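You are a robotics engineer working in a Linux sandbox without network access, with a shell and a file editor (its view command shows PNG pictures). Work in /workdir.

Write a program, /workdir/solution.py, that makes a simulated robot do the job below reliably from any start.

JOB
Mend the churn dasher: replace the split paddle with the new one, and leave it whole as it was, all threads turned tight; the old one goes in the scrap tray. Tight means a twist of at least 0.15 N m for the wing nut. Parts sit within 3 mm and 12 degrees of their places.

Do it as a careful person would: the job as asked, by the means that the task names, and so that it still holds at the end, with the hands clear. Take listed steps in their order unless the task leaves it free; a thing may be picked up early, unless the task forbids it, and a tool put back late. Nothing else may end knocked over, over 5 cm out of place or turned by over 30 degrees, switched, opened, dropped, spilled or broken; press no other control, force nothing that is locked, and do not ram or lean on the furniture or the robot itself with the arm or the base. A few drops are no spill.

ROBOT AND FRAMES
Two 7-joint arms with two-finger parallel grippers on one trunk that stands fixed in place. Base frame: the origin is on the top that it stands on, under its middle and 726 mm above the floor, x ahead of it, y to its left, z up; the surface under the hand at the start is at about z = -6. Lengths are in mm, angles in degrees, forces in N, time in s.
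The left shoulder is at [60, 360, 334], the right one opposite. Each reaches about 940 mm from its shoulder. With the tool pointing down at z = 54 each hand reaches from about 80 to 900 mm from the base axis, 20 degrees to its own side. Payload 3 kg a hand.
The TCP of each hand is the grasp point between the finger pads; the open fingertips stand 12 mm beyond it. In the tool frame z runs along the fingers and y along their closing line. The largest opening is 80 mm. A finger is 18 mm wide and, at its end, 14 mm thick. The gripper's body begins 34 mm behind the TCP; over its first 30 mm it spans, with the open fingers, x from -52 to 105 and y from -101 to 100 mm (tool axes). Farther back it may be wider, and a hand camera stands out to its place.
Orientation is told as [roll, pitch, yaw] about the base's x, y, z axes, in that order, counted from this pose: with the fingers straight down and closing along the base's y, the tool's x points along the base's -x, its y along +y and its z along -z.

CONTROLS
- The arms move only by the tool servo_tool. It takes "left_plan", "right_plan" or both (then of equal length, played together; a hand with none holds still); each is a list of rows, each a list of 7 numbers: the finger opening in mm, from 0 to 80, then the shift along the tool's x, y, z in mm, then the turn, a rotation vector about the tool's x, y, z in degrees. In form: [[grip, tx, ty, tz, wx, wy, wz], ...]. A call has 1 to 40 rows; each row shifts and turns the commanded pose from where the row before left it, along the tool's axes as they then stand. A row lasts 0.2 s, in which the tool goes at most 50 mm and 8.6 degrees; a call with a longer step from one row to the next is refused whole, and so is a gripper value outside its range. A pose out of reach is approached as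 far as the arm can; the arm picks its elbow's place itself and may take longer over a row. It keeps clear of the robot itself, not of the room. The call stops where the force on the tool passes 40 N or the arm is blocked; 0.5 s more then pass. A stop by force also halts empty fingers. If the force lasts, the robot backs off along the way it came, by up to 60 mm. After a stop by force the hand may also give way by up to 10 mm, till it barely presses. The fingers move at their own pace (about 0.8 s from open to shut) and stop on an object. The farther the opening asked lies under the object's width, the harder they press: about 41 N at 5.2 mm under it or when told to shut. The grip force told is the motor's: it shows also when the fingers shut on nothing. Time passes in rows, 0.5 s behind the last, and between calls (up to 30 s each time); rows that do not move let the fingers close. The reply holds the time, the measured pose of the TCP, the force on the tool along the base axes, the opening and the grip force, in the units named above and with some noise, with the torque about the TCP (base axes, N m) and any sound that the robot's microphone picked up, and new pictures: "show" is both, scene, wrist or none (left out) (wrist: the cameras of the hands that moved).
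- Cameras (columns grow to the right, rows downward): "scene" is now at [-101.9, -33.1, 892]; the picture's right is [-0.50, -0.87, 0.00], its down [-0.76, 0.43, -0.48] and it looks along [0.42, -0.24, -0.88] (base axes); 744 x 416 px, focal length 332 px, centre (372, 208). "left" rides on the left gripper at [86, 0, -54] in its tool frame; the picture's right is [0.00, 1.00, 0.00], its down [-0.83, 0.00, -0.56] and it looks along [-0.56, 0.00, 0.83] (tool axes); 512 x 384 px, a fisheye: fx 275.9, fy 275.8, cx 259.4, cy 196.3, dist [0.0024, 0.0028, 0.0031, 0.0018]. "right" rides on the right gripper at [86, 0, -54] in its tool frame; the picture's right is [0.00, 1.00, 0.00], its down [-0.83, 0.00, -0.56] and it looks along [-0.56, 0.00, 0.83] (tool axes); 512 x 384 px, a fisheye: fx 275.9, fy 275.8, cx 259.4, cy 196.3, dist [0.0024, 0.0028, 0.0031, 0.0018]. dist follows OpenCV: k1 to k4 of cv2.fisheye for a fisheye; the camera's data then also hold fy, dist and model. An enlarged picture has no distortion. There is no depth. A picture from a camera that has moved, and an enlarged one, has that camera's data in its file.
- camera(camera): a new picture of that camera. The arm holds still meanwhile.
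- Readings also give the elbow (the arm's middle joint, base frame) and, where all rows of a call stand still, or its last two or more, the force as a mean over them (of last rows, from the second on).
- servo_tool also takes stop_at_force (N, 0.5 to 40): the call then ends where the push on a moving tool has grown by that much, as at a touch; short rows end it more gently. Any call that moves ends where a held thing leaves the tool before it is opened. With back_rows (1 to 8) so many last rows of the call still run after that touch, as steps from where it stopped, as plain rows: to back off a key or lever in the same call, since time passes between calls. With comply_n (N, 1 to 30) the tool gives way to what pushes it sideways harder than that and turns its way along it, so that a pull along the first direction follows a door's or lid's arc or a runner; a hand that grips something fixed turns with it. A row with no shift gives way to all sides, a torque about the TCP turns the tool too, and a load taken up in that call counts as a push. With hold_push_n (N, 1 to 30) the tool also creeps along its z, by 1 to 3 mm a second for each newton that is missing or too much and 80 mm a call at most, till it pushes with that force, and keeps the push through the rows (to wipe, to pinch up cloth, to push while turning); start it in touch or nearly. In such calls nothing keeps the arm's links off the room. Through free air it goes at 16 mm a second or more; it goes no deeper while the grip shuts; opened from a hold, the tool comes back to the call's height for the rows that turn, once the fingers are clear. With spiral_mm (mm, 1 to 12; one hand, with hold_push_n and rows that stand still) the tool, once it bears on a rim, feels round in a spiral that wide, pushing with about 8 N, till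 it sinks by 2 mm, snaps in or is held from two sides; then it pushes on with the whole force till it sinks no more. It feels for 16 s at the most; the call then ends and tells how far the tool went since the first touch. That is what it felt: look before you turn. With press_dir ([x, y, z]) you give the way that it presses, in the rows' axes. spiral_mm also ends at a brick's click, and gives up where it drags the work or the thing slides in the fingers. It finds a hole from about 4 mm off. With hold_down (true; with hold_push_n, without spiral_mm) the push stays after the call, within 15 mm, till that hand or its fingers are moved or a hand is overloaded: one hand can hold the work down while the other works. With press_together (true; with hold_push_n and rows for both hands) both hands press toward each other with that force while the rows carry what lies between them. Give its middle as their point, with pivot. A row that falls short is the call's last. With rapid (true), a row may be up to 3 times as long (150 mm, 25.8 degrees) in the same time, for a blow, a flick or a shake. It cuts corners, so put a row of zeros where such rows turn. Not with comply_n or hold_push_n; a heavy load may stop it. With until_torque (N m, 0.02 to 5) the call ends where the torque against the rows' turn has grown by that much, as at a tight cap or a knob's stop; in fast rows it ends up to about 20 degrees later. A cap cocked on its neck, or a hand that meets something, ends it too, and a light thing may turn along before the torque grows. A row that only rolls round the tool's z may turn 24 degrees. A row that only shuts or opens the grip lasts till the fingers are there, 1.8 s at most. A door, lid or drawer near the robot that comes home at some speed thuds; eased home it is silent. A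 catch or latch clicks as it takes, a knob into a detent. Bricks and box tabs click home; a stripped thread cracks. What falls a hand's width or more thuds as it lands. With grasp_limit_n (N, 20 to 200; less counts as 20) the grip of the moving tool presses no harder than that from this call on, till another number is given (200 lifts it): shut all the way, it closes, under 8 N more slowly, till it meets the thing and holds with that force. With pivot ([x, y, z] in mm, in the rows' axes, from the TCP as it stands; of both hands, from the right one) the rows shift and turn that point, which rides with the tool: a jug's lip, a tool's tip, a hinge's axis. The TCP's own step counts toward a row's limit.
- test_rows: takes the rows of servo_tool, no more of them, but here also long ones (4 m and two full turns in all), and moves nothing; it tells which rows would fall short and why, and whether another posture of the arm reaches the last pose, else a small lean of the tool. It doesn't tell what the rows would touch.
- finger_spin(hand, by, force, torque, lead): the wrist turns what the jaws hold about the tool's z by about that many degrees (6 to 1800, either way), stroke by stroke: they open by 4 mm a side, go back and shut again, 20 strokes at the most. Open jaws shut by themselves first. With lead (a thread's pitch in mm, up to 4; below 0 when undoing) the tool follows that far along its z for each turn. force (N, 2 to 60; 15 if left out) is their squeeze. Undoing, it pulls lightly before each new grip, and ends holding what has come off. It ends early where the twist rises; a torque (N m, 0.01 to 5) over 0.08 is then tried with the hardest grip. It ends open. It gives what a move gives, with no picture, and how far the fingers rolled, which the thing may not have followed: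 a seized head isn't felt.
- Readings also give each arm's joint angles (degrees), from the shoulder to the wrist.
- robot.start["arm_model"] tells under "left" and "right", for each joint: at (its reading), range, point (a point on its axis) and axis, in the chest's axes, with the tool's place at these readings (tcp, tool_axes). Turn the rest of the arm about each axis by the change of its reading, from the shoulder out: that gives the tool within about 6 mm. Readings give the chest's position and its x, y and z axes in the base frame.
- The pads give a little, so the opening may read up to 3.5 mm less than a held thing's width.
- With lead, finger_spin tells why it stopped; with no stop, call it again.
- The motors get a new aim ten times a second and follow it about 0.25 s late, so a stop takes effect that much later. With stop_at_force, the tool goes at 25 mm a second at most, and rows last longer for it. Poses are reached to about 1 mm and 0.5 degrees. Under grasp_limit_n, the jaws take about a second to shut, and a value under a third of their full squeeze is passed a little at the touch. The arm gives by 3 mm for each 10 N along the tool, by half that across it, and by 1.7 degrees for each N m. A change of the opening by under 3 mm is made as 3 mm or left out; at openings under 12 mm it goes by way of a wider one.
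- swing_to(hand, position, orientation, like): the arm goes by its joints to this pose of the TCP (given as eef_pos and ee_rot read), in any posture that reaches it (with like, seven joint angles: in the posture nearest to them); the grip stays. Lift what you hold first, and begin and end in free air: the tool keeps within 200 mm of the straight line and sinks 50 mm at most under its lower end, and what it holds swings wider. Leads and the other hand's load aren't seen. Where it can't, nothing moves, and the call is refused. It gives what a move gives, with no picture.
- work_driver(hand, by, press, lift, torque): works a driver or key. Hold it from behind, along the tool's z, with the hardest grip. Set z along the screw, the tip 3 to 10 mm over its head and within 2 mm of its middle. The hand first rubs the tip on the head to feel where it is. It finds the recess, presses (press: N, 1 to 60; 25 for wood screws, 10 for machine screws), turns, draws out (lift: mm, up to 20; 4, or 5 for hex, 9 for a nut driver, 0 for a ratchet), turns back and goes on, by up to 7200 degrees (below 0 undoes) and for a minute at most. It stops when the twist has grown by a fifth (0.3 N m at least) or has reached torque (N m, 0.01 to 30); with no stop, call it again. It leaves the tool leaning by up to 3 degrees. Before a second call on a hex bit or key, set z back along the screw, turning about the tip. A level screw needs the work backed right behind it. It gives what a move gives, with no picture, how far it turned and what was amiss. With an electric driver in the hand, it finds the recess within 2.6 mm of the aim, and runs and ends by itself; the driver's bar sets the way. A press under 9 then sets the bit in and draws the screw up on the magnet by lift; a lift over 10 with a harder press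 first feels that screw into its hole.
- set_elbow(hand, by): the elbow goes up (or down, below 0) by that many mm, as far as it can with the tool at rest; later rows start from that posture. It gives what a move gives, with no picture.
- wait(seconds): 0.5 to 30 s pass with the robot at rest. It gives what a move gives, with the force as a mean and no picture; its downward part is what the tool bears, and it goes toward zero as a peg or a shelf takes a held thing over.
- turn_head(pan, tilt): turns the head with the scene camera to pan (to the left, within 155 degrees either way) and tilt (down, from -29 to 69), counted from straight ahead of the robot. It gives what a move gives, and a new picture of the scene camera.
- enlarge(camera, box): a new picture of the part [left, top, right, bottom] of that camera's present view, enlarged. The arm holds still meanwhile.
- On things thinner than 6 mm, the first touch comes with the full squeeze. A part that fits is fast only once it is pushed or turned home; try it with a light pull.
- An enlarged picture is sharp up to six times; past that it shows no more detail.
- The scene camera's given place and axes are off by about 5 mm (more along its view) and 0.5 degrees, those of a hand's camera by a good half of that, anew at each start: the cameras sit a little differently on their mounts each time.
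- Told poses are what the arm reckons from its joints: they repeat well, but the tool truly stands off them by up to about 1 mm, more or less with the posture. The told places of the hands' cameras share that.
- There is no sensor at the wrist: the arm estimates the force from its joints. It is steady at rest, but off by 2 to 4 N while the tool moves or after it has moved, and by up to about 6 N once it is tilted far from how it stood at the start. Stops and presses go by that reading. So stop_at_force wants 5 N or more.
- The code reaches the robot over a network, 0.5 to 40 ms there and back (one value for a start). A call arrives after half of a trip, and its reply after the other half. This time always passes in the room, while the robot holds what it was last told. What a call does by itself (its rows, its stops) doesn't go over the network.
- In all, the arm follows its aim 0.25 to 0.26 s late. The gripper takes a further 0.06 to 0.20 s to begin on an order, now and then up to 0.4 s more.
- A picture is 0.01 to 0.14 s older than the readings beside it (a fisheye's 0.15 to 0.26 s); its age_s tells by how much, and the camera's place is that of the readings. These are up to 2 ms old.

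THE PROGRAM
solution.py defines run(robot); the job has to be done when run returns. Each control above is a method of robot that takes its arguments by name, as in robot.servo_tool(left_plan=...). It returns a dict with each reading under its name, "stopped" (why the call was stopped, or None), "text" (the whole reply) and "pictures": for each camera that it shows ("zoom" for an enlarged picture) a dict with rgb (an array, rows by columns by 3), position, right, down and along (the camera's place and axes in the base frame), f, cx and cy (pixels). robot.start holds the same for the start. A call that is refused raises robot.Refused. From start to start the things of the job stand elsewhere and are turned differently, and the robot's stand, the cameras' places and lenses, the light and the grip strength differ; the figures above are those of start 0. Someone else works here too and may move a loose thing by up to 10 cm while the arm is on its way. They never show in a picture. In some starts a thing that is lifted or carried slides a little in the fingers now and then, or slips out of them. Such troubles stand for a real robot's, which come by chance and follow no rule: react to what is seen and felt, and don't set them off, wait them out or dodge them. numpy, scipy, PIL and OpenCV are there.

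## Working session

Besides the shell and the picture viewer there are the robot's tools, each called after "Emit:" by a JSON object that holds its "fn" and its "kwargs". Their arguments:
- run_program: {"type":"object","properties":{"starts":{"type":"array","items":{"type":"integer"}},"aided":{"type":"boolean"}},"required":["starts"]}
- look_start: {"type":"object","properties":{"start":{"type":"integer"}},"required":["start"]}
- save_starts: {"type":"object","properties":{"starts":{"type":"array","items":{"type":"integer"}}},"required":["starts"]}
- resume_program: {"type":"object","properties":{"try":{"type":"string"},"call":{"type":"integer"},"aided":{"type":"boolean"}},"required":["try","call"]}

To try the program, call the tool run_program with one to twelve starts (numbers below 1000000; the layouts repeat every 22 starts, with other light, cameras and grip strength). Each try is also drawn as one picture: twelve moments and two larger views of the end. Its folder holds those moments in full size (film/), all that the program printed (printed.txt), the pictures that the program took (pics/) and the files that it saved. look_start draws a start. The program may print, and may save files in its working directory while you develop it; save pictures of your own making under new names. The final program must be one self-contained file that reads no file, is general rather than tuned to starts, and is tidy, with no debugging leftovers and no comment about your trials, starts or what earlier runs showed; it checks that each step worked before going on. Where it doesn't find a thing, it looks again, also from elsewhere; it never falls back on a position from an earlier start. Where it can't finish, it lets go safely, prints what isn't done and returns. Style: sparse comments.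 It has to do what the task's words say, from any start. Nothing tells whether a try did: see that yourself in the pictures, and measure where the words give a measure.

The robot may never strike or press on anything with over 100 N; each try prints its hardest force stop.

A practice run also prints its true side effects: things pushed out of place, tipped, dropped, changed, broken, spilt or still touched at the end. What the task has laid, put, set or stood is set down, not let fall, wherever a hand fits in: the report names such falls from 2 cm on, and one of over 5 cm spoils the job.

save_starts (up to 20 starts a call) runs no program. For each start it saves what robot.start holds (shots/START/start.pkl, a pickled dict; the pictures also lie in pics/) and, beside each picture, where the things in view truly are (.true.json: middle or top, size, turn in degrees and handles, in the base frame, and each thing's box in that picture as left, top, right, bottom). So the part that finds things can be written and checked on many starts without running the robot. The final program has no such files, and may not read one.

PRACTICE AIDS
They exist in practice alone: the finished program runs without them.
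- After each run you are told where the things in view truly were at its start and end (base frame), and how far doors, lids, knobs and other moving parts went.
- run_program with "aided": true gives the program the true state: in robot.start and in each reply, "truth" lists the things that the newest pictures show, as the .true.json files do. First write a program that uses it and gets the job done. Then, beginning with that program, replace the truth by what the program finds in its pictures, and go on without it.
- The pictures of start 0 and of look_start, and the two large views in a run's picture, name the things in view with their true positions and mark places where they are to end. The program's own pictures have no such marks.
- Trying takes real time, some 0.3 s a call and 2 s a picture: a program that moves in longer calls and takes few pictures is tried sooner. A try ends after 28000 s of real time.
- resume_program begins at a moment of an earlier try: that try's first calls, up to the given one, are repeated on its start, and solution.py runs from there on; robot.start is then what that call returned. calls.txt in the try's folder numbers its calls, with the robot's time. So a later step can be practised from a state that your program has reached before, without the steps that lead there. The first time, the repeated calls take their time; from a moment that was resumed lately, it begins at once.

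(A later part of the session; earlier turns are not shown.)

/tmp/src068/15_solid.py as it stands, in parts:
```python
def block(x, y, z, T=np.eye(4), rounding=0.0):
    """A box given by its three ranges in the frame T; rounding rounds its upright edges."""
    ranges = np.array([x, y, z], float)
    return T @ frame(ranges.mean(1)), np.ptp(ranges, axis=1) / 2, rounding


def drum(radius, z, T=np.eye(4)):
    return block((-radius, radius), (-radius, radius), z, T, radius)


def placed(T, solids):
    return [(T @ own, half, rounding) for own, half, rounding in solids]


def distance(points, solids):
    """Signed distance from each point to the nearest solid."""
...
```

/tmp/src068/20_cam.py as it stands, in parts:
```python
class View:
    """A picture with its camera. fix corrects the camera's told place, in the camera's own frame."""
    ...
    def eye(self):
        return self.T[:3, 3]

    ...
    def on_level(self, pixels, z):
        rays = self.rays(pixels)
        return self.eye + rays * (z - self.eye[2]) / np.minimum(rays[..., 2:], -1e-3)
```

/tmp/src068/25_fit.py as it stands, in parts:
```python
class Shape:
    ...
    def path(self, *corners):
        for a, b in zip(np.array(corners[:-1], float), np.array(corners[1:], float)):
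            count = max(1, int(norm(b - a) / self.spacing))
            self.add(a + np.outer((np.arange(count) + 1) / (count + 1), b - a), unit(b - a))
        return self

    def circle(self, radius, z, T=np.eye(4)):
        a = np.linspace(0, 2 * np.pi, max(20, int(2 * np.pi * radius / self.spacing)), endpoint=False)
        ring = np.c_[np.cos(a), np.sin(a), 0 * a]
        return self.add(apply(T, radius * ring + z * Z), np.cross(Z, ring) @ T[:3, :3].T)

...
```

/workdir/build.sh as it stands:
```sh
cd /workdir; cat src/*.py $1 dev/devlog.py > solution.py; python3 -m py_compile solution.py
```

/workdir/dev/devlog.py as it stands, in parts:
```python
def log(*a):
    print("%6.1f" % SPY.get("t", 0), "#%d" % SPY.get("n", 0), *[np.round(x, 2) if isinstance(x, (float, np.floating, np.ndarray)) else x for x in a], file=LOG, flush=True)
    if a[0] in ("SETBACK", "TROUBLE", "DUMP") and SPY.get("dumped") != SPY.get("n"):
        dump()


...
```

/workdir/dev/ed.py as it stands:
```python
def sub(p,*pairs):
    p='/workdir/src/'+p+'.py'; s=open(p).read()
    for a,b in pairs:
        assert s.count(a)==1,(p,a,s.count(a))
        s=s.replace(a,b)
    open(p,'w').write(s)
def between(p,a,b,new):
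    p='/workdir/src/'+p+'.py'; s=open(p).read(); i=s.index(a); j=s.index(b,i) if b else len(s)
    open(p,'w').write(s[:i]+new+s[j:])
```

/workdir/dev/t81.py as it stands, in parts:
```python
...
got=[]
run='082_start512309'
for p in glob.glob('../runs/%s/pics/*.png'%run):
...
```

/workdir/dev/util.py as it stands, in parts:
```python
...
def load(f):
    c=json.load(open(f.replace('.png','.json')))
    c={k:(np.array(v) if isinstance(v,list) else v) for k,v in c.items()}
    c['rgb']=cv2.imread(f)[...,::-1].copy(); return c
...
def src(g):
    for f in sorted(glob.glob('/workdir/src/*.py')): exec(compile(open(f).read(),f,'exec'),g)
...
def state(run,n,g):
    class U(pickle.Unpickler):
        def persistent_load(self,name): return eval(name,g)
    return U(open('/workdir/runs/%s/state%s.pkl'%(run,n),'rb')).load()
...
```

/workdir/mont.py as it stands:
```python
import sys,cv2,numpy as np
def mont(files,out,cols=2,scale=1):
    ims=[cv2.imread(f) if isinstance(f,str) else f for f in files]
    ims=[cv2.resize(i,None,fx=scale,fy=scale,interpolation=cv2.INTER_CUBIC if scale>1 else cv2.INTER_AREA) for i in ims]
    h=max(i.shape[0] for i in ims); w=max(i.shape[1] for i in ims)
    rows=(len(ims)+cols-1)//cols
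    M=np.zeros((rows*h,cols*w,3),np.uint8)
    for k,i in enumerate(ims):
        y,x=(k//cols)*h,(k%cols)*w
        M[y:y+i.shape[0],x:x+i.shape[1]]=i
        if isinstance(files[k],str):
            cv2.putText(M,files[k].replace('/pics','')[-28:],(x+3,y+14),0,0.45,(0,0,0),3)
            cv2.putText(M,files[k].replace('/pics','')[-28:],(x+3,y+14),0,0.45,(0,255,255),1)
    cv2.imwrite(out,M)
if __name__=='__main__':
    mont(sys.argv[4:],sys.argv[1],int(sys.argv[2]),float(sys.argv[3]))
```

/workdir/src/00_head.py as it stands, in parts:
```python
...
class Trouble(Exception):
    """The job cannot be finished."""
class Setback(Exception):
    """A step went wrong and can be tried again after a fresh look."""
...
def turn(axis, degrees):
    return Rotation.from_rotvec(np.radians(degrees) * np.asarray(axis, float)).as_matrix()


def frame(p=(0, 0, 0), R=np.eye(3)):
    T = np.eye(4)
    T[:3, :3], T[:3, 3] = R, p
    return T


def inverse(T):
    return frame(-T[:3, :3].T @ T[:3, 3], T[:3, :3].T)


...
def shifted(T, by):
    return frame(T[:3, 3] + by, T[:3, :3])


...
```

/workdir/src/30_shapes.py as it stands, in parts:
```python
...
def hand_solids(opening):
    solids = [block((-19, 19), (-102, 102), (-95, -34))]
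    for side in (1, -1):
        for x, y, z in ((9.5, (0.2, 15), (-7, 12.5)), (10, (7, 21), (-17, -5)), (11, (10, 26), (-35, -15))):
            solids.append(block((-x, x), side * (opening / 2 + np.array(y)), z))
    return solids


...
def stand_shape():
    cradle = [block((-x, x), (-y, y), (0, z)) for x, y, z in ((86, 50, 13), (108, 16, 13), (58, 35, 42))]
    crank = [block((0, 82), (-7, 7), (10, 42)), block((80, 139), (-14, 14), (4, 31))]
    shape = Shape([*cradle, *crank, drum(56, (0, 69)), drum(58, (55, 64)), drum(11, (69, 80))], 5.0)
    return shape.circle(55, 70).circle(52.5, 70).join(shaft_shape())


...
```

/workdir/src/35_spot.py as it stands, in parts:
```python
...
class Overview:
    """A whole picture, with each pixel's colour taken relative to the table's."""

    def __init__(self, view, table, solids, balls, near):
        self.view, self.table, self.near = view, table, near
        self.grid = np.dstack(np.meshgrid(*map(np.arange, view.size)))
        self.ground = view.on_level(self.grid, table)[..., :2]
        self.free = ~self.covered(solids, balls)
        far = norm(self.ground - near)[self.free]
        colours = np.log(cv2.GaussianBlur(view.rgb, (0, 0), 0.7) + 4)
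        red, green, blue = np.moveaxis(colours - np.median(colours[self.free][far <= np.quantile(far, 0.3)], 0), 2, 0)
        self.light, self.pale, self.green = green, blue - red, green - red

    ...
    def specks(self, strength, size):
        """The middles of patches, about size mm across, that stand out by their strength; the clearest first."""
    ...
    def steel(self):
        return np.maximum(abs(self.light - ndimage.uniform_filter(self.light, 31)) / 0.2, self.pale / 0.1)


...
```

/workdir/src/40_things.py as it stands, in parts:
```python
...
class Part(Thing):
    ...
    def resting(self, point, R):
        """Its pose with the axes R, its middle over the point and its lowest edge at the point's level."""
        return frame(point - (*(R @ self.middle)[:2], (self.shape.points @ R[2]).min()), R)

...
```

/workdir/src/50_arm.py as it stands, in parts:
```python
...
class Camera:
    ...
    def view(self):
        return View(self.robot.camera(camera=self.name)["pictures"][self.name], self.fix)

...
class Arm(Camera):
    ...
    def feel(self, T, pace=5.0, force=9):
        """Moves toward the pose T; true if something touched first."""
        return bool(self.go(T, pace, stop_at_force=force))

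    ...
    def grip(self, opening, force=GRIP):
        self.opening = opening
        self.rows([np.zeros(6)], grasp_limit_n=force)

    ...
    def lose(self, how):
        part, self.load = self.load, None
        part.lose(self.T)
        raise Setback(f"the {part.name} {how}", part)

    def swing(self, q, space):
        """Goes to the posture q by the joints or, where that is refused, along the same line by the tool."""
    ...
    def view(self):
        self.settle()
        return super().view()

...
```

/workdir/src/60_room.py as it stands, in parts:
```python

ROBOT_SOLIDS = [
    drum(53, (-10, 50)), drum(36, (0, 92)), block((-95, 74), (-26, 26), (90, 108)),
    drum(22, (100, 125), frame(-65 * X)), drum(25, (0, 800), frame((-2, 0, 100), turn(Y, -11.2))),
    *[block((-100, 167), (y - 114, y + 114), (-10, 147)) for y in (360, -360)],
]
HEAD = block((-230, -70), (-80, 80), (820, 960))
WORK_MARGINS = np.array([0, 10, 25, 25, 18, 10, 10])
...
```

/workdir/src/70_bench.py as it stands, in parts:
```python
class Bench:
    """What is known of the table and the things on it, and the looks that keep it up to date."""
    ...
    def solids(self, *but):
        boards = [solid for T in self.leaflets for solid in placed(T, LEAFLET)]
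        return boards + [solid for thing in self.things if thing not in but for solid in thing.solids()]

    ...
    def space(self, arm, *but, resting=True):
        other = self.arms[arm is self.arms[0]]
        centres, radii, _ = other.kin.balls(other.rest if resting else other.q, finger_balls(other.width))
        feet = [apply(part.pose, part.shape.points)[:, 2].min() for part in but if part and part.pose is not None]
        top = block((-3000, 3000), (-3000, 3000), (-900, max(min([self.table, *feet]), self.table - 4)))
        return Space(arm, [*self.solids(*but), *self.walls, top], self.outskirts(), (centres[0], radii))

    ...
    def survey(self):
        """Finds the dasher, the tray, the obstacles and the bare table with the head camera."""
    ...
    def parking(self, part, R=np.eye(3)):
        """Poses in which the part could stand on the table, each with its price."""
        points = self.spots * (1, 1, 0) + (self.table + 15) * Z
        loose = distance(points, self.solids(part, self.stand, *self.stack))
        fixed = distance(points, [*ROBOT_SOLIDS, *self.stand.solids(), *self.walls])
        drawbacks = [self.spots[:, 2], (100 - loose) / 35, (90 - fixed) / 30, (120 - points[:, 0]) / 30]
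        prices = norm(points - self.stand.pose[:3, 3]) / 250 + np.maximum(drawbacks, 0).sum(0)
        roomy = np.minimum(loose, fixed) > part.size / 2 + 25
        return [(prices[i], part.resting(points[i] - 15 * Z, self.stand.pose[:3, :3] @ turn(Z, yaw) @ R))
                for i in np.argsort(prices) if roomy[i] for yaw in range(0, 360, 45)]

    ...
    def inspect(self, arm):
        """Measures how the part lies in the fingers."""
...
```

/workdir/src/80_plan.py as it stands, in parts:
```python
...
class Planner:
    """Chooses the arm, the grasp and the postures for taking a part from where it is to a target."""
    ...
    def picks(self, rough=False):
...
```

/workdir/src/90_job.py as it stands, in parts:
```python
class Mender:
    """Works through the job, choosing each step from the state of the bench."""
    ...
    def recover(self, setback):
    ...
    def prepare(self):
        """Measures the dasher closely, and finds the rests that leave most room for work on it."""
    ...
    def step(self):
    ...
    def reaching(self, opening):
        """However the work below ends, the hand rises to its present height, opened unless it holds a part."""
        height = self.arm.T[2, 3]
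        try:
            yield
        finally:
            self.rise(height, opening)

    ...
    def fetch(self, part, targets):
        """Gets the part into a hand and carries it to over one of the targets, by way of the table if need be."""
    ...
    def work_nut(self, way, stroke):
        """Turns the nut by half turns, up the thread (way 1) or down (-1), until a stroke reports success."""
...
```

View /tmp/a.png

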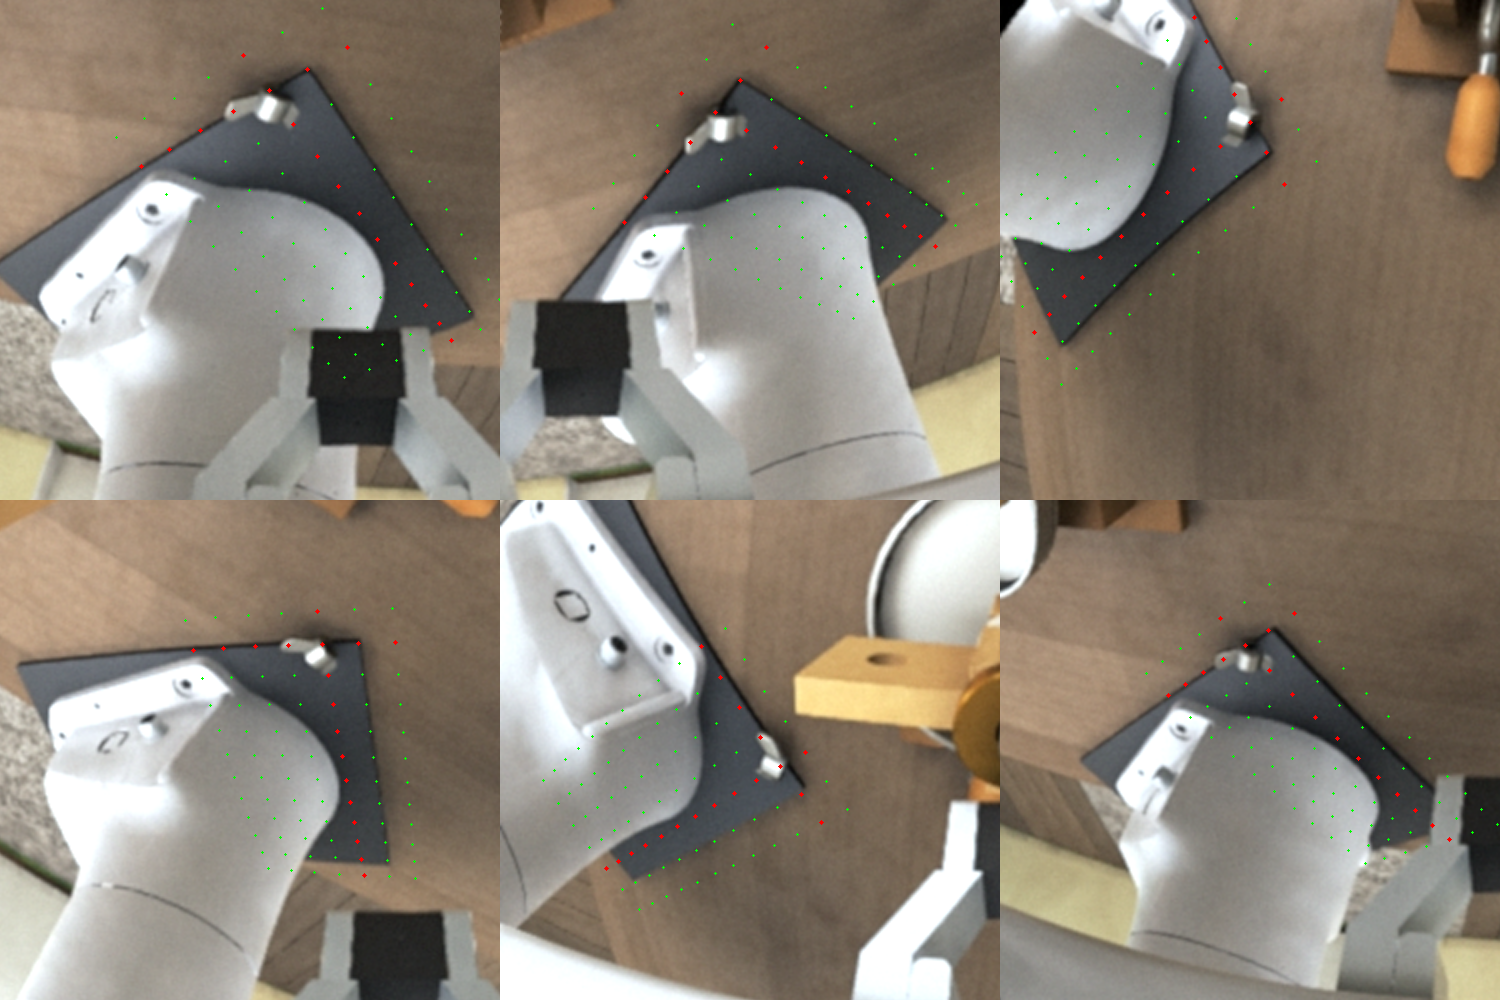

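```bash
cd /workdir/dev && sed -n 1,40p ../src/10_kin.py && cat > t82.py <<'EOF'
from util import *
src(globals())
ims=[]
BASE=lambda y:[drum(75,(-10,147),frame((60,y,0))),block((-100,88),(y-99,y+99),(-10,40)),block((-100,80),(y-80,y+80),(-10,147))]
ROBOT_SOLIDS[-2:]=BASE(360)+BASE(-360)
run='082_start512309'; c=np.array([133,-267,3.])
for n in ('596_left','562_left','479_left','415_left','455_scene','443_scene'):
    v=View(load('../runs/%s/pics/%s.png'%(run,n)))
    mount=frame((86,0,-54),np.array([[0,1,0],[-.83,0,-.56],[-.56,0,.83]]).T)
    hand=placed(v.T@inverse(mount),hand_solids(0)+hand_solids(50)) if 'left' in n else []
    o=Overview(v,-5,ROBOT_SOLIDS+hand,[],(200,-230))
    s=o.steel(); sp=o.specks(s,38)
    print(n,[v.on_level(p,3)[:2].round().tolist() for p in sp[:8]])
    im=np.uint8(v.rgb[...,::-1]*(.5+.5*o.free[...,None])).copy()
    for i,p in enumerate(sp[:8]): cv2.circle(im,tuple(p.astype(int)),12,(0,0,255),1); cv2.putText(im,str(i),tuple(p.astype(int)+10),0,.5,(0,255,255))
    ims.append(cv2.resize(im,(512,384)))
cv2.imwrite('/tmp/a.png',np.vstack([np.hstack(ims[i:i+3]) for i in range(0,len(ims),3)]))
EOF
python3 t82.py
```

```text
# Balls that cover each link of the right arm, the tool last: x, y, z, radius. The left arm is its mirror image.
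LINK_BALLS = [
    [(0, -75, 0, 58), (0, -25, 0, 62), (0, -35, -65, 60), (0, 0, -130, 62), (0, 0, -180, 62)],
    [(0, 0, 25, 62), (0, 0, 75, 58), (0, -68, 43, 60), (0, -130, 0, 62), (0, -180, 0, 60)],
    [(0, 0, -100, 60), (25, 10, -55, 62), (82, 60, 0, 55), (82, 20, 0, 56)],
    [(0, 0, 20, 56), (0, 0, 60, 55), (-50, 45, 15, 62), (-82, 95, 0, 60)],
    [(0, 0, -235, 60), (0, 25, -190, 56), (0, 58, -192, 32), (0, 68, -145, 40), (0, 86, -100, 36), (0, 90, -55, 42),
     (0, 78, 0, 56), (0, 45, 0, 55)],
    [(0, 0, 5, 52), (45, 5, 0, 55), (88, 35, 0, 52), (88, -15, 0, 52)],
    [(0, 0, -135, 50), (0, -65, -125, 30), (0, -92, -108, 14)]
    + [(0, y, -76, r) for y, r in ((-78, 26), (-42, 29), (0, 34), (42, 29), (78, 26))]
    + [(0, y, -51, 21) for y in range(-84, 85, 24)]
    + [(-34, 0, -63, 23), (92, 0, -63, 20), (68, 0, -76, 12), (46, 0, -86, 12)],
]
LINKS = [(0, 0, 0), (0, 0, -90), (0, 316, 90), (82.5, 0, 90), (-82.5, 384, -90), (0, 0, 90), (88, 0, 90)]
SPARE = np.array([13, 10, 14, 13, 11, 8, 7])  # nearer to a joint's limit than this, a swing may end in another posture


def angle_about(axis, a, b):
    return np.degrees(np.arctan2((np.cross(a, b) * axis).sum(-1), (a * b).sum(-1)))


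class Kinematics:
    """Forward and closed-form inverse kinematics of one arm, in the joint angles that it reports."""

    def __init__(self, start, hand):
        model = start["arm_model"][hand]
        self.low, self.high = np.array(model["range"]).T
        self.shoulder = np.add(start["chest position"], model["point"][0])
        side = np.sign(model["axis"][0][2])
        self.sign = np.array([side, 1, side, -1, side, -1, side])
        self.offset = np.array([0, 0, 0, 0, 0, 180, 0])
        self.covers = [np.multiply(balls, (1, 1, side, 1) if link % 2 else (1, side, 1, 1))
                       for link, balls in enumerate(LINK_BALLS)]

    def frames(self, q):
        angles = np.radians(np.atleast_2d(q) * self.sign + self.offset)
        T, out = frame(self.shoulder), []
        for (a, d, twist), angle in zip(LINKS, angles.T):
            c, s = np.cos(angle), np.sin(angle)
596_left [[-187.0, -268.0], [391.0, -858.0], [453.0, -248.0], [-413.0, -271.0], [538.0, -1068.0], [443.0, -324.0]]
562_left [[157.0, 96.0], [391.0, -305.0], [-82.0, -108.0], [110.0, -686.0], [-516.0, 179.0], [216.0, -126.0], [202.0, -98.0], [214.0, -107.0]]
479_left [[526.0, -326.0], [183.0, -541.0], [266.0, 193.0], [684.0, -92.0], [168.0, -519.0]]
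415_left [[-57.0, -88.0], [-235.0, -275.0], [427.0, -97.0], [786.0, -809.0], [819.0, -733.0], [-615.0, -1014.0], [-975.0, -787.0]]
455_scene [[140.0, -285.0], [61.0, 12.0], [429.0, 63.0], [66.0, 25.0], [-47.0, -11.0], [683.0, -158.0], [448.0, 206.0], [146.0, 271.0]]
443_scene [[134.0, -288.0], [-118.0, -537.0], [136.0, 290.0], [-141.0, -457.0], [783.0, 67.0], [-300.0, -771.0], [-122.0, 238.0], [-298.0, 369.0]]
```

View /tmp/a.png

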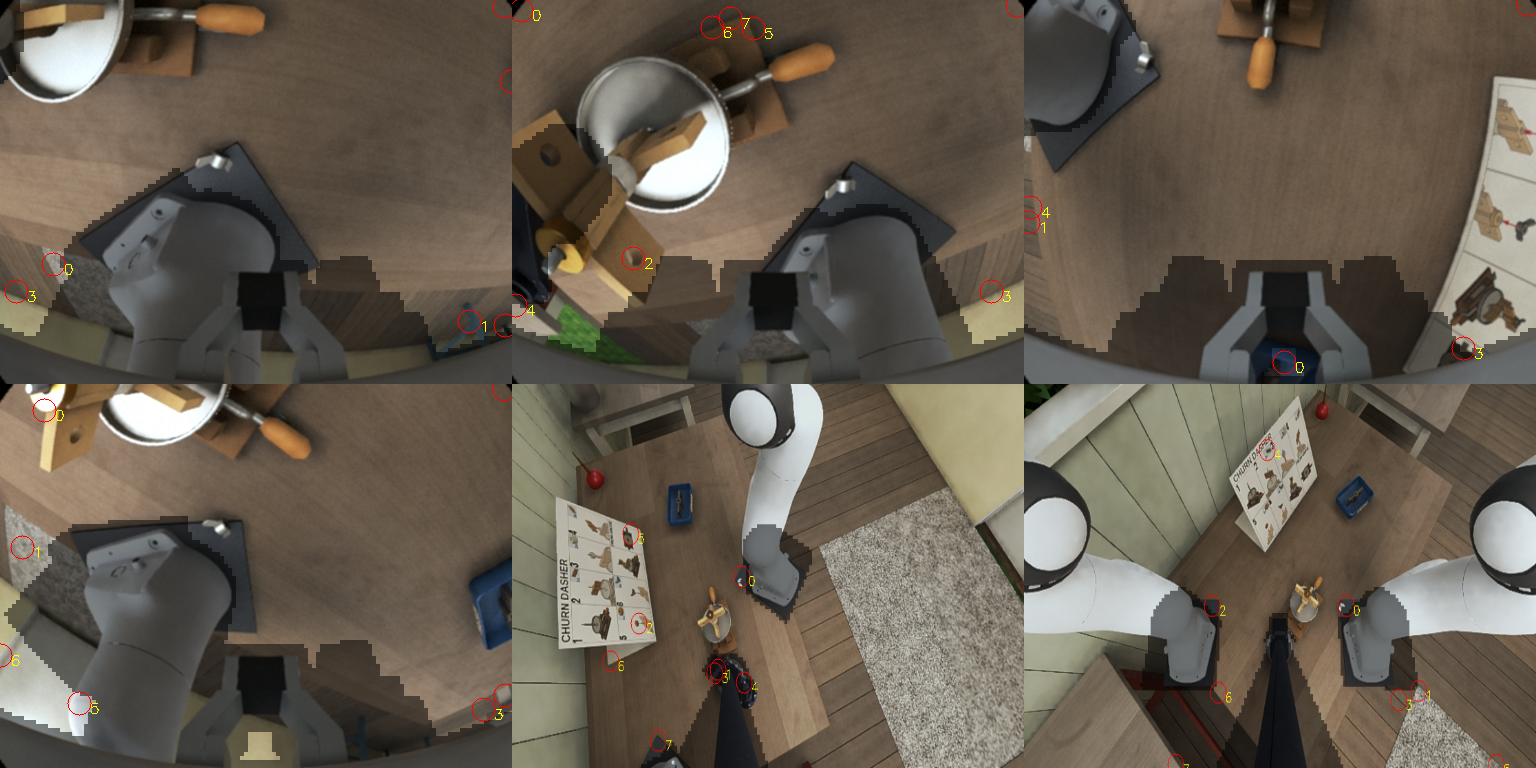

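```bash
cd /workdir && cat > /tmp/ed2.py <<'EOF'
import sys; sys.path.insert(0,'dev')
from ed import *
sub('60_room',("""    *[block((-100, 167), (y - 114, y + 114), (-10, 147)) for y in (360, -360)],
]
""","""    *[solid for T in ARM_BASES for solid in placed(T, ARM_FOOT)],
]
PLATES = [block((-160, 107), (-110, 110), (-10, 4), T) for T in ARM_BASES]
"""),("""ROBOT_SOLIDS = [
""","""ARM_BASES = [frame((60, y, 0)) for y in (360, -360)]
ARM_FOOT = [drum(77, (-10, 147)), block((-160, 28), (-99, 99), (-10, 40)), block((-160, 20), (-84, 84), (-10, 147))]
ROBOT_SOLIDS = [
"""))
sub('35_spot',("""        red, green, blue = np.moveaxis(colours - np.median(colours[self.free][far <= np.quantile(far, 0.3)], 0), 2, 0)
""","""        colours -= np.median(colours[self.free][far <= np.quantile(far, 0.3)], 0)
        plate = (distance(view.on_level(self.grid, 0), PLATES) < 8) & (colours[..., 1] < 0)
        red, green, blue = np.moveaxis(colours, 2, 0) * ~plate
"""),('''"""A whole picture, with each pixel's colour taken relative to the table's."""''','''"""A whole picture, with each pixel's colour taken relative to the table's. The arms' plates count as table."""'''))
sub('70_bench',("fixed = distance(points, [*ROBOT_SOLIDS, *self.stand.solids(), *self.walls])","fixed = distance(points, [*ROBOT_SOLIDS, *PLATES, *self.stand.solids(), *self.walls])"))
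EOF
python3 /tmp/ed2.py; cat src/20_cam.py; cd dev; sed -i 's/^ROBOT_SOLIDS\[-2:\].*//' t82.py; python3 t82.py; cat > t83.py <<'EOF'
from util import *
src(globals())
m=state('079_start17',65,globals()); b=m.bench; part=b.nut; b.stand.shape=stand_shape()
print(b.stand.pose[:3,3],[p.name for p in b.stack]); b.stack.remove(part); b.new.pose=None
for R in part.fallen[1:2]+[np.eye(3)]:
  for yaw in range(0,360,45):
    part.pose=part.resting(np.array([133,-267,b.table]),turn(Z,yaw)@R)
    P=Planner(b,part)
    print(yaw,[[(round(p.cost,1),p.arm.name) for p in P.picks(r)[:4]] for r in (0,1)])
EOF
python3 t83.py
```

```text
class View:
    """A picture with its camera. fix corrects the camera's told place, in the camera's own frame."""

    def __init__(self, picture, fix=np.eye(4)):
        axes = np.array([picture["right"], picture["down"], picture["along"]], float).T
        self.T = frame(picture["position"], Rotation.from_matrix(axes).as_matrix()) @ fix
        self.rgb = np.ascontiguousarray(picture["rgb"], dtype=np.float32)
        self.f = np.array([picture["f"], picture.get("fy", picture["f"])])
        self.centre = np.array([picture["cx"], picture["cy"]]) - 0.5
        self.dist = picture.get("dist")
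        self.size = np.array(self.rgb.shape[1::-1])

    @property
    def eye(self):
        return self.T[:3, 3]

    def bend(self, angle):
        return angle * np.polyval([*self.dist[::-1], 1], angle**2)

    def pixels(self, points):
        local = apply(inverse(self.T), points)
        if self.dist is None:
            return self.centre + self.f * local[..., :2] / np.maximum(local[..., 2:], 1)
        angle = np.arctan2(norm(local[..., :2]), local[..., 2])
        return self.centre + self.f * unit(local[..., :2]) * self.bend(angle)[..., None]

    def inside(self, pixels, border=1):
        return ((pixels >= border) & (pixels <= self.size - 1 - border)).all(-1)

    def sample(self, pixels, image=None):
        pixels = np.clip(pixels, -9, 9999).astype(np.float32)
        return cv2.remap(self.rgb if image is None else image, pixels, None, cv2.INTER_LINEAR,
                         borderMode=cv2.BORDER_REPLICATE)

    def rays(self, pixels):
        flat = (np.asarray(pixels, float) - self.centre) / self.f
        angle = np.arctan(norm(flat))
        if self.dist is not None:
            angles = np.linspace(0, 1.5, 300)
            angle = np.interp(norm(flat), self.bend(angles), angles)
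        local = np.concatenate([unit(flat) * np.sin(angle)[..., None], np.cos(angle)[..., None]], -1)
        return local @ self.T[:3, :3].T

    def on_level(self, pixels, z):
        rays = self.rays(pixels)
        return self.eye + rays * (z - self.eye[2]) / np.minimum(rays[..., 2:], -1e-3)
596_left [[127.0, -265.0], [-187.0, -266.0], [391.0, -858.0], [453.0, -248.0], [-415.0, -268.0], [538.0, -1068.0], [150.0, -445.0], [443.0, -324.0]]
562_left [[132.0, -265.0], [157.0, 96.0], [118.0, -659.0], [391.0, -305.0], [-82.0, -108.0], [-516.0, 179.0], [216.0, -126.0], [202.0, -98.0]]
479_left [[126.0, -262.0], [102.0, -464.0], [526.0, -326.0], [266.0, 193.0], [684.0, -92.0], [177.0, -355.0], [168.0, -519.0]]
415_left [[132.0, -263.0], [-57.0, -88.0], [-234.0, -273.0], [427.0, -97.0], [786.0, -809.0], [819.0, -733.0], [-622.0, -1023.0], [151.0, -443.0]]
455_scene [[133.0, -259.0], [61.0, 12.0], [429.0, 63.0], [66.0, 25.0], [-130.0, -553.0], [-47.0, -11.0], [683.0, -158.0], [448.0, 206.0]]
443_scene [[133.0, -262.0], [-118.0, -536.0], [-140.0, -455.0], [188.0, 370.0], [783.0, 67.0], [-300.0, -771.0], [-298.0, 369.0], [6.0, -50.0]]
[124.60647618 -98.49669879   0.61998446] ['split paddle', 'spacer', 'upper paddle', 'brass collar', 'wing nut']
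0 [[], [(np.float64(2.6), 'left'), (np.float64(19.0), 'left'), (np.float64(23.6), 'right')]]
45 [[], [(np.float64(7.0), 'left'), (np.float64(18.1), 'left'), (np.float64(22.9), 'right')]]
90 [[], [(np.float64(2.6), 'left'), (np.float64(19.2), 'left'), (np.float64(23.9), 'right')]]
135 [[], [(np.float64(7.4), 'left'), (np.float64(17.9), 'left'), (np.float64(22.7), 'right')]]
180 [[], [(np.float64(2.6), 'left')]]
225 [[], [(np.float64(7.4), 'left'), (np.float64(18.9), 'left'), (np.float64(23.7), 'right')]]
270 [[], [(np.float64(2.6), 'left')]]
315 [[], [(np.float64(7.0), 'left'), (np.float64(19.5), 'left'), (np.float64(24.1), 'right')]]
0 [[], [(np.float64(2.6), 'left'), (np.float64(19.8), 'left'), (np.float64(24.7), 'right')]]
45 [[], [(np.float64(7.1), 'left'), (np.float64(18.3), 'left'), (np.float64(23.2), 'right')]]
90 [[], [(np.float64(2.6), 'left'), (np.float64(19.8), 'left'), (np.float64(24.7), 'right')]]
135 [[], [(np.float64(7.1), 'left'), (np.float64(18.3), 'left'), (np.float64(23.2), 'right')]]
180 [[], [(np.float64(2.6), 'left'), (np.float64(19.8), 'left'), (np.float64(24.7), 'right')]]
225 [[], [(np.float64(7.1), 'left'), (np.float64(18.3), 'left'), (np.float64(23.2), 'right')]]
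270 [[], [(np.float64(2.6), 'left'), (np.float64(19.8), 'left'), (np.float64(24.7), 'right')]]
315 [[], [(np.float64(7.1), 'left'), (np.float64(18.3), 'left'), (np.float64(23.2), 'right')]]
```

View /tmp/a.png

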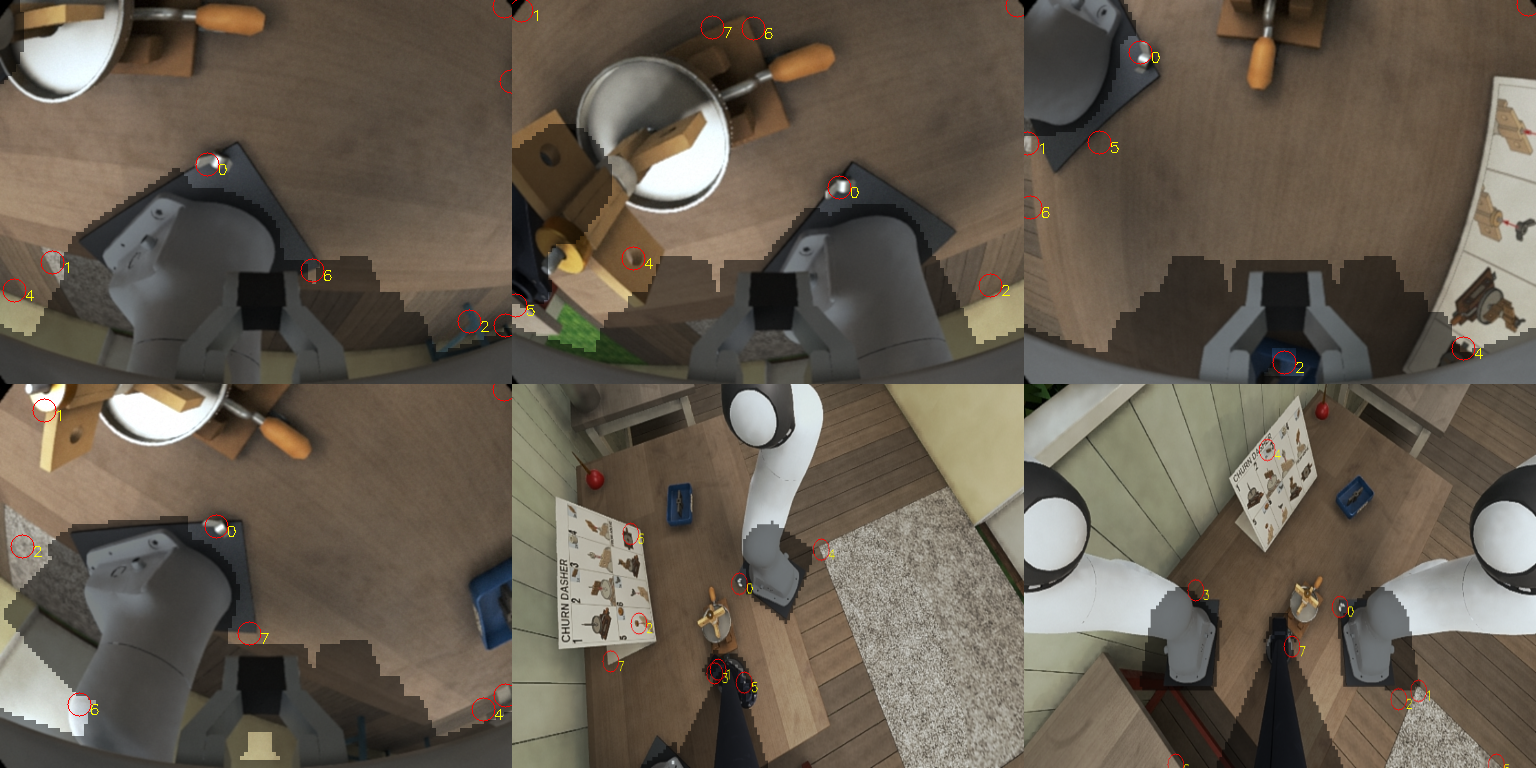

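```bash
cd /workdir && cat > dev/e72.py <<'EOF'


class Done(Exception):
    pass


def put_on(self, part):
    bench = self.bench
    self.fetch(part, [(0, bench.stand.pose @ part.seat @ spin) for spin in part.turns])
    if not bench.inspect(self.arm):
        raise Setback("shifted")
    log("OVER", (self.arm.T @ self.arm.held)[2, :3])
    raise Done


def work(self):
    bench = self.bench
    for arm in bench.arms:
        for q in ((arm.q + arm.rest) / 2, arm.rest):
            arm.swing(q, bench.space(arm, resting=False))
    bench.survey()
    self.prepare()
    part = bench.nut
    rng = np.random.default_rng(int(abs(bench.stand.pose[0, 3]) * 100))
    bench.whole = list(bench.stack)
    Bench.scrapped = lambda self: True
    self.work_nut(1, self.undo)
    for trial in range(4):
        if trial == 3:
            x, y = rng.uniform(125, 165), rng.uniform(235, 270)
            targets = [(0, frame((x, s * y, 60), turn(Z, yaw) @ turn(ax, t))) for s in (1, -1) for yaw in range(0, 360, 30) for ax in (X,) for t in (0, 30, -30, 45, -45)]
        else:
            h = rng.uniform(60, 160)
            targets = [(p, shifted(T, h * Z)) for p, T in bench.parking(part, turn(X, rng.uniform(-40, 40)) @ turn(Y, rng.uniform(-25, 25)))]
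        for _ in range(5):
            try:
                plan = self.fetch(part, targets)
                arm = self.arm
                with self.reaching(50):
                    arm.feel(shifted(plan.target @ inverse(arm.held), -45 * Z * (trial == 3)))
                    arm.load = None
                    arm.grip(50)
                    part.lose(arm.T)
                break
            except Setback as setback:
                self.recover(setback)
        log("STAGED", trial)
        log("DUMP")
        for attempt in range(14):
            try:
                self.step()
            except Setback as setback:
                self.recover(setback)
            except Done:
                log("RECOVERED", trial, attempt)
                print("RECOVERED", trial, attempt)
                break
        else:
            raise Trouble("no recovery")
Mender.work, Mender.put_on = work, put_on
EOF
sh build.sh dev/e72.py
```

```text
(no output)
```

Emit:
{"fn": "run_program", "kwargs": {"starts": [17,3,8,0,5,12], "aided": true}}

```text
start 17: the program ran to its end; ended at 874 s after 465 calls; force stops 1, the hardest at 40 N; side effects: none; picture: runs/083_start17/film.png
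truly, at the start (base frame, mm): paddle middle [285.0, -162.0, 18.0], turned 124.0 degrees; spacer middle [124.0, -99.0, 123.0], turned -39.0 degrees; paddle middle [124.0, -99.0, 148.0], turned 51.0 degrees; brass collar middle [124.0, -99.0, 170.0], turned -39.0 degrees; wing nut middle [124.0, -99.0, 184.0], turned -39.0 degrees; split paddle middle [124.0, -99.0, 98.0], turned -39.0 degrees; dash scrap top [547.0, -372.0, 4.0], turned -53.0 degrees; leaflet middle [552.0, 10.0, 133.0], turned -39.0 degrees
truly, at the end (base frame, mm): paddle middle [285.0, -162.0, 18.0], turned 124.0 degrees; paddle middle [124.0, -99.0, 148.0], turned 51.0 degrees; brass collar middle [124.0, -99.0, 170.0], turned -39.0 degrees; wing nut middle [429.0, -206.0, 10.0], turned 98.0 degrees; split paddle middle [124.0, -99.0, 98.0], turned -39.0 degrees; dash scrap top [547.0, -372.0, 4.0], turned -53.0 degrees
Trying again: the wing nut slipped out of the fingers.
RECOVERED 0 3
RECOVERED 1 1
RECOVERED 2 1
Trying again: the left arm fell short.
Trying again: the left arm fell short.
Trying again: the left arm fell short.
Trying again: the left arm fell short.
Trying again: the left arm fell short.
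RECOVERED 3 1
The dasher is mended and the split paddle is in the scrap tray.

start 3: the program ran to its end; ended at 903 s after 479 calls; force stops 1, the hardest at 50 N; side effects: none; picture: runs/083_start3/film.png
truly, at the start (base frame, mm): paddle middle [265.0, -57.0, 13.0], turned 109.0 degrees; spacer middle [124.0, -107.0, 118.0], turned -41.0 degrees; paddle middle [124.0, -107.0, 143.0], turned 49.0 degrees; brass collar middle [124.0, -107.0, 165.0], turned -41.0 degrees; wing nut middle [124.0, -107.0, 179.0], turned -41.0 degrees; split paddle middle [124.0, -107.0, 93.0], turned -41.0 degrees; dash scrap top [543.0, -389.0, -1.0], turned -32.0 degrees; leaflet middle [569.0, -18.0, 128.0], turned -53.0 degrees
truly, at the end (base frame, mm): paddle middle [265.0, -57.0, 13.0], turned 109.0 degrees; spacer middle [124.0, -107.0, 118.0], turned -41.0 degrees; paddle middle [124.0, -107.0, 143.0], turned 49.0 degrees; brass collar middle [124.0, -107.0, 165.0], turned -41.0 degrees; wing nut middle [350.0, -201.0, 5.0], turned 51.0 degrees; split paddle middle [124.0, -107.0, 93.0], turned -41.0 degrees; dash scrap top [543.0, -389.0, -1.0], turned -32.0 degrees
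Trying again: the wing nut slipped out of the fingers.
RECOVERED 0 3
Trying again: the wing nut slipped out of the fingers.
RECOVERED 1 3
Trying again: no hand can bring the wing nut to its place.
RECOVERED 2 3
Trying again: the left arm fell short.
Trying again: the left arm fell short.
Trying again: the left arm fell short.
Trying again: the left arm fell short.
Trying again: the left arm fell short.
RECOVERED 3 1
The dasher is mended and the split paddle is in the scrap tray.

start 8: the program ran to its end; ended at 652 s after 337 calls; force stops 0; side effects: none; picture: runs/083_start8/film.png
truly, at the start (base frame, mm): paddle middle [321.0, -140.0, 12.0], turned -66.0 degrees; paddle middle [106.0, -96.0, 142.0], turned 47.0 degrees; brass collar middle [106.0, -96.0, 164.0], turned -43.0 degrees; wing nut middle [106.0, -96.0, 178.0], turned -43.0 degrees; split paddle middle [106.0, -96.0, 92.0], turned -43.0 degrees; dash scrap top [499.0, -526.0, -2.0], turned -31.0 degrees; leaflet middle [457.0, 3.0, 126.0], turned -30.0 degrees; scrap tray middle [499.0, -526.0, 11.0], turned -31.0 degrees
truly, at the end (base frame, mm): paddle middle [321.0, -140.0, 12.0], turned -66.0 degrees; paddle middle [106.0, -96.0, 142.0], turned 47.0 degrees; brass collar middle [106.0, -96.0, 164.0], turned -43.0 degrees; wing nut middle [268.0, -288.0, 4.0], turned -88.0 degrees; split paddle middle [106.0, -96.0, 92.0], turned -43.0 degrees; dash scrap top [499.0, -526.0, -2.0], turned -31.0 degrees
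Trying again: the wing nut found no footing.
RECOVERED 0 2
RECOVERED 1 1
RECOVERED 2 1
Trying again: the left arm fell short.
Trying again: the left arm fell short.
Trying again: the left arm fell short.
Trying again: the left arm fell short.
Trying again: the left arm fell short.
RECOVERED 3 1
The dasher is mended and the split paddle is in the scrap tray.

start 0: the program ran to its end; ended at 535 s after 274 calls; force stops 0; side effects: none; picture: runs/083_start0/film.png
truly, at the start (base frame, mm): paddle middle [309.0, -261.0, 12.0], turned -102.0 degrees; spacer middle [147.0, -93.0, 116.0], turned -40.0 degrees; paddle middle [147.0, -93.0, 141.0], turned 50.0 degrees; brass collar middle [147.0, -93.0, 163.0], turned -40.0 degrees; wing nut middle [147.0, -93.0, 177.0], turned -40.0 degrees; split paddle middle [147.0, -93.0, 92.0], turned -40.0 degrees; dash scrap top [531.0, -424.0, -2.0], turned -14.0 degrees; leaflet middle [522.0, -99.0, 126.0], turned -34.0 degrees; scrap tray middle [531.0, -424.0, 11.0], turned -14.0 degrees
truly, at the end (base frame, mm): paddle middle [309.0, -261.0, 12.0], turned -102.0 degrees; spacer middle [147.0, -93.0, 117.0], turned -40.0 degrees; paddle middle [147.0, -93.0, 141.0], turned 50.0 degrees; brass collar middle [147.0, -93.0, 163.0], turned -40.0 degrees; wing nut middle [221.0, -44.0, 4.0], turned -148.0 degrees; split paddle middle [147.0, -93.0, 92.0], turned -40.0 degrees; dash scrap top [531.0, -424.0, -2.0], turned -14.0 degrees
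RECOVERED 0 1
Trying again: the wing nut is not where it was.
Trying again: no hand can bring the wing nut to its place.
Trying again: no hand can bring the wing nut to its place.
Trying again: no hand can bring the wing nut to its place.
Trying again: no hand can bring the wing nut to its place.
Trying again: no hand can bring the wing nut to its place.
Trying again: no hand can bring the wing nut to its place.
Stopped: no recovery. Not done: fit the wing nut, tighten the wing nut, check the dasher.

start 5: the program ran to its end; ended at 1036 s after 480 calls; force stops 0; side effects: none; picture: runs/083_start5/film.png
truly, at the start (base frame, mm): paddle middle [182.0, -57.0, 16.0], turned -147.0 degrees; spacer middle [242.0, 121.0, 121.0], turned -94.0 degrees; paddle middle [242.0, 121.0, 146.0], turned -4.0 degrees; brass collar middle [242.0, 121.0, 168.0], turned -94.0 degrees; wing nut middle [242.0, 121.0, 182.0], turned -94.0 degrees; split paddle middle [242.0, 121.0, 96.0], turned -94.0 degrees; dash scrap top [300.0, -348.0, 2.0], turned -110.0 degrees; leaflet middle [538.0, -223.0, 131.0], turned -102.0 degrees
truly, at the end (base frame, mm): paddle middle [182.0, -57.0, 16.0], turned -147.0 degrees; spacer middle [242.0, 121.0, 121.0], turned -94.0 degrees; paddle middle [242.0, 121.0, 146.0], turned -3.0 degrees; brass collar middle [242.0, 121.0, 168.0], turned -93.0 degrees; wing nut middle [146.0, 247.0, 6.0], turned -66.0 degrees; split paddle middle [242.0, 121.0, 96.0], turned -94.0 degrees; dash scrap top [300.0, -348.0, 2.0], turned -110.0 degrees
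Trying again: the wing nut slipped out of the fingers.
Trying again: the wing nut slipped out of the fingers.
RECOVERED 0 5
Trying again: the wing nut slipped out of the fingers.
RECOVERED 1 3
RECOVERED 2 1
Trying again: the right arm fell short.
Trying again: the right arm fell short.
Trying again: the right arm fell short.
Trying again: the right arm fell short.
Trying again: the right arm was stopped on its way.
Trying again: the right arm was stopped on its way.
Trying again: the right arm fell short.
Trying again: the right arm fell short.
Trying again: the right arm fell short.
Trying again: the right arm fell short.
Trying again: the right arm fell short.
Trying again: the right arm fell short.
Trying again: the right arm was stopped on its way.
Trying again: the right arm was stopped on its way.
Trying again: the right arm was stopped on its way.
Stopped: no recovery. Not done: fit the wing nut, tighten the wing nut, check the dasher.

start 12: the program ran to its end; ended at 786 s after 427 calls; force stops 0; side effects: none; picture: runs/083_start12/film.png
truly, at the start (base frame, mm): paddle middle [336.0, 155.0, 17.0], turned 98.0 degrees; spacer middle [225.0, 198.0, 122.0], turned -96.0 degrees; paddle middle [225.0, 198.0, 147.0], turned -6.0 degrees; brass collar middle [225.0, 198.0, 169.0], turned -96.0 degrees; wing nut middle [225.0, 198.0, 183.0], turned -96.0 degrees; split paddle middle [225.0, 198.0, 97.0], turned -96.0 degrees; dash scrap top [172.0, -199.0, 3.0], turned -82.0 degrees; scrap tray middle [172.0, -199.0, 17.0], turned -82.0 degrees
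truly, at the end (base frame, mm): paddle middle [336.0, 155.0, 17.0], turned 98.0 degrees; spacer middle [225.0, 198.0, 122.0], turned -96.0 degrees; paddle middle [225.0, 198.0, 147.0], turned -6.0 degrees; brass collar middle [225.0, 198.0, 169.0], turned -96.0 degrees; wing nut middle [376.0, -45.0, 9.0], turned 129.0 degrees; split paddle middle [225.0, 198.0, 97.0], turned -96.0 degrees; dash scrap top [172.0, -199.0, 3.0], turned -82.0 degrees
RECOVERED 0 1
Trying again: the wing nut slipped out of the fingers.
RECOVERED 1 3
Trying again: the wing nut slipped out of the fingers.
Trying again: the fingers missed the wing nut.
Trying again: the wing nut slipped out of the fingers.
RECOVERED 2 6
Trying again: the right arm fell short.
Trying again: the right arm fell short.
Trying again: the right arm fell short.
Trying again: the right arm fell short.
Trying again: the right arm fell short.
RECOVERED 3 1
The dasher is mended and the split paddle is in the scrap tray.
```

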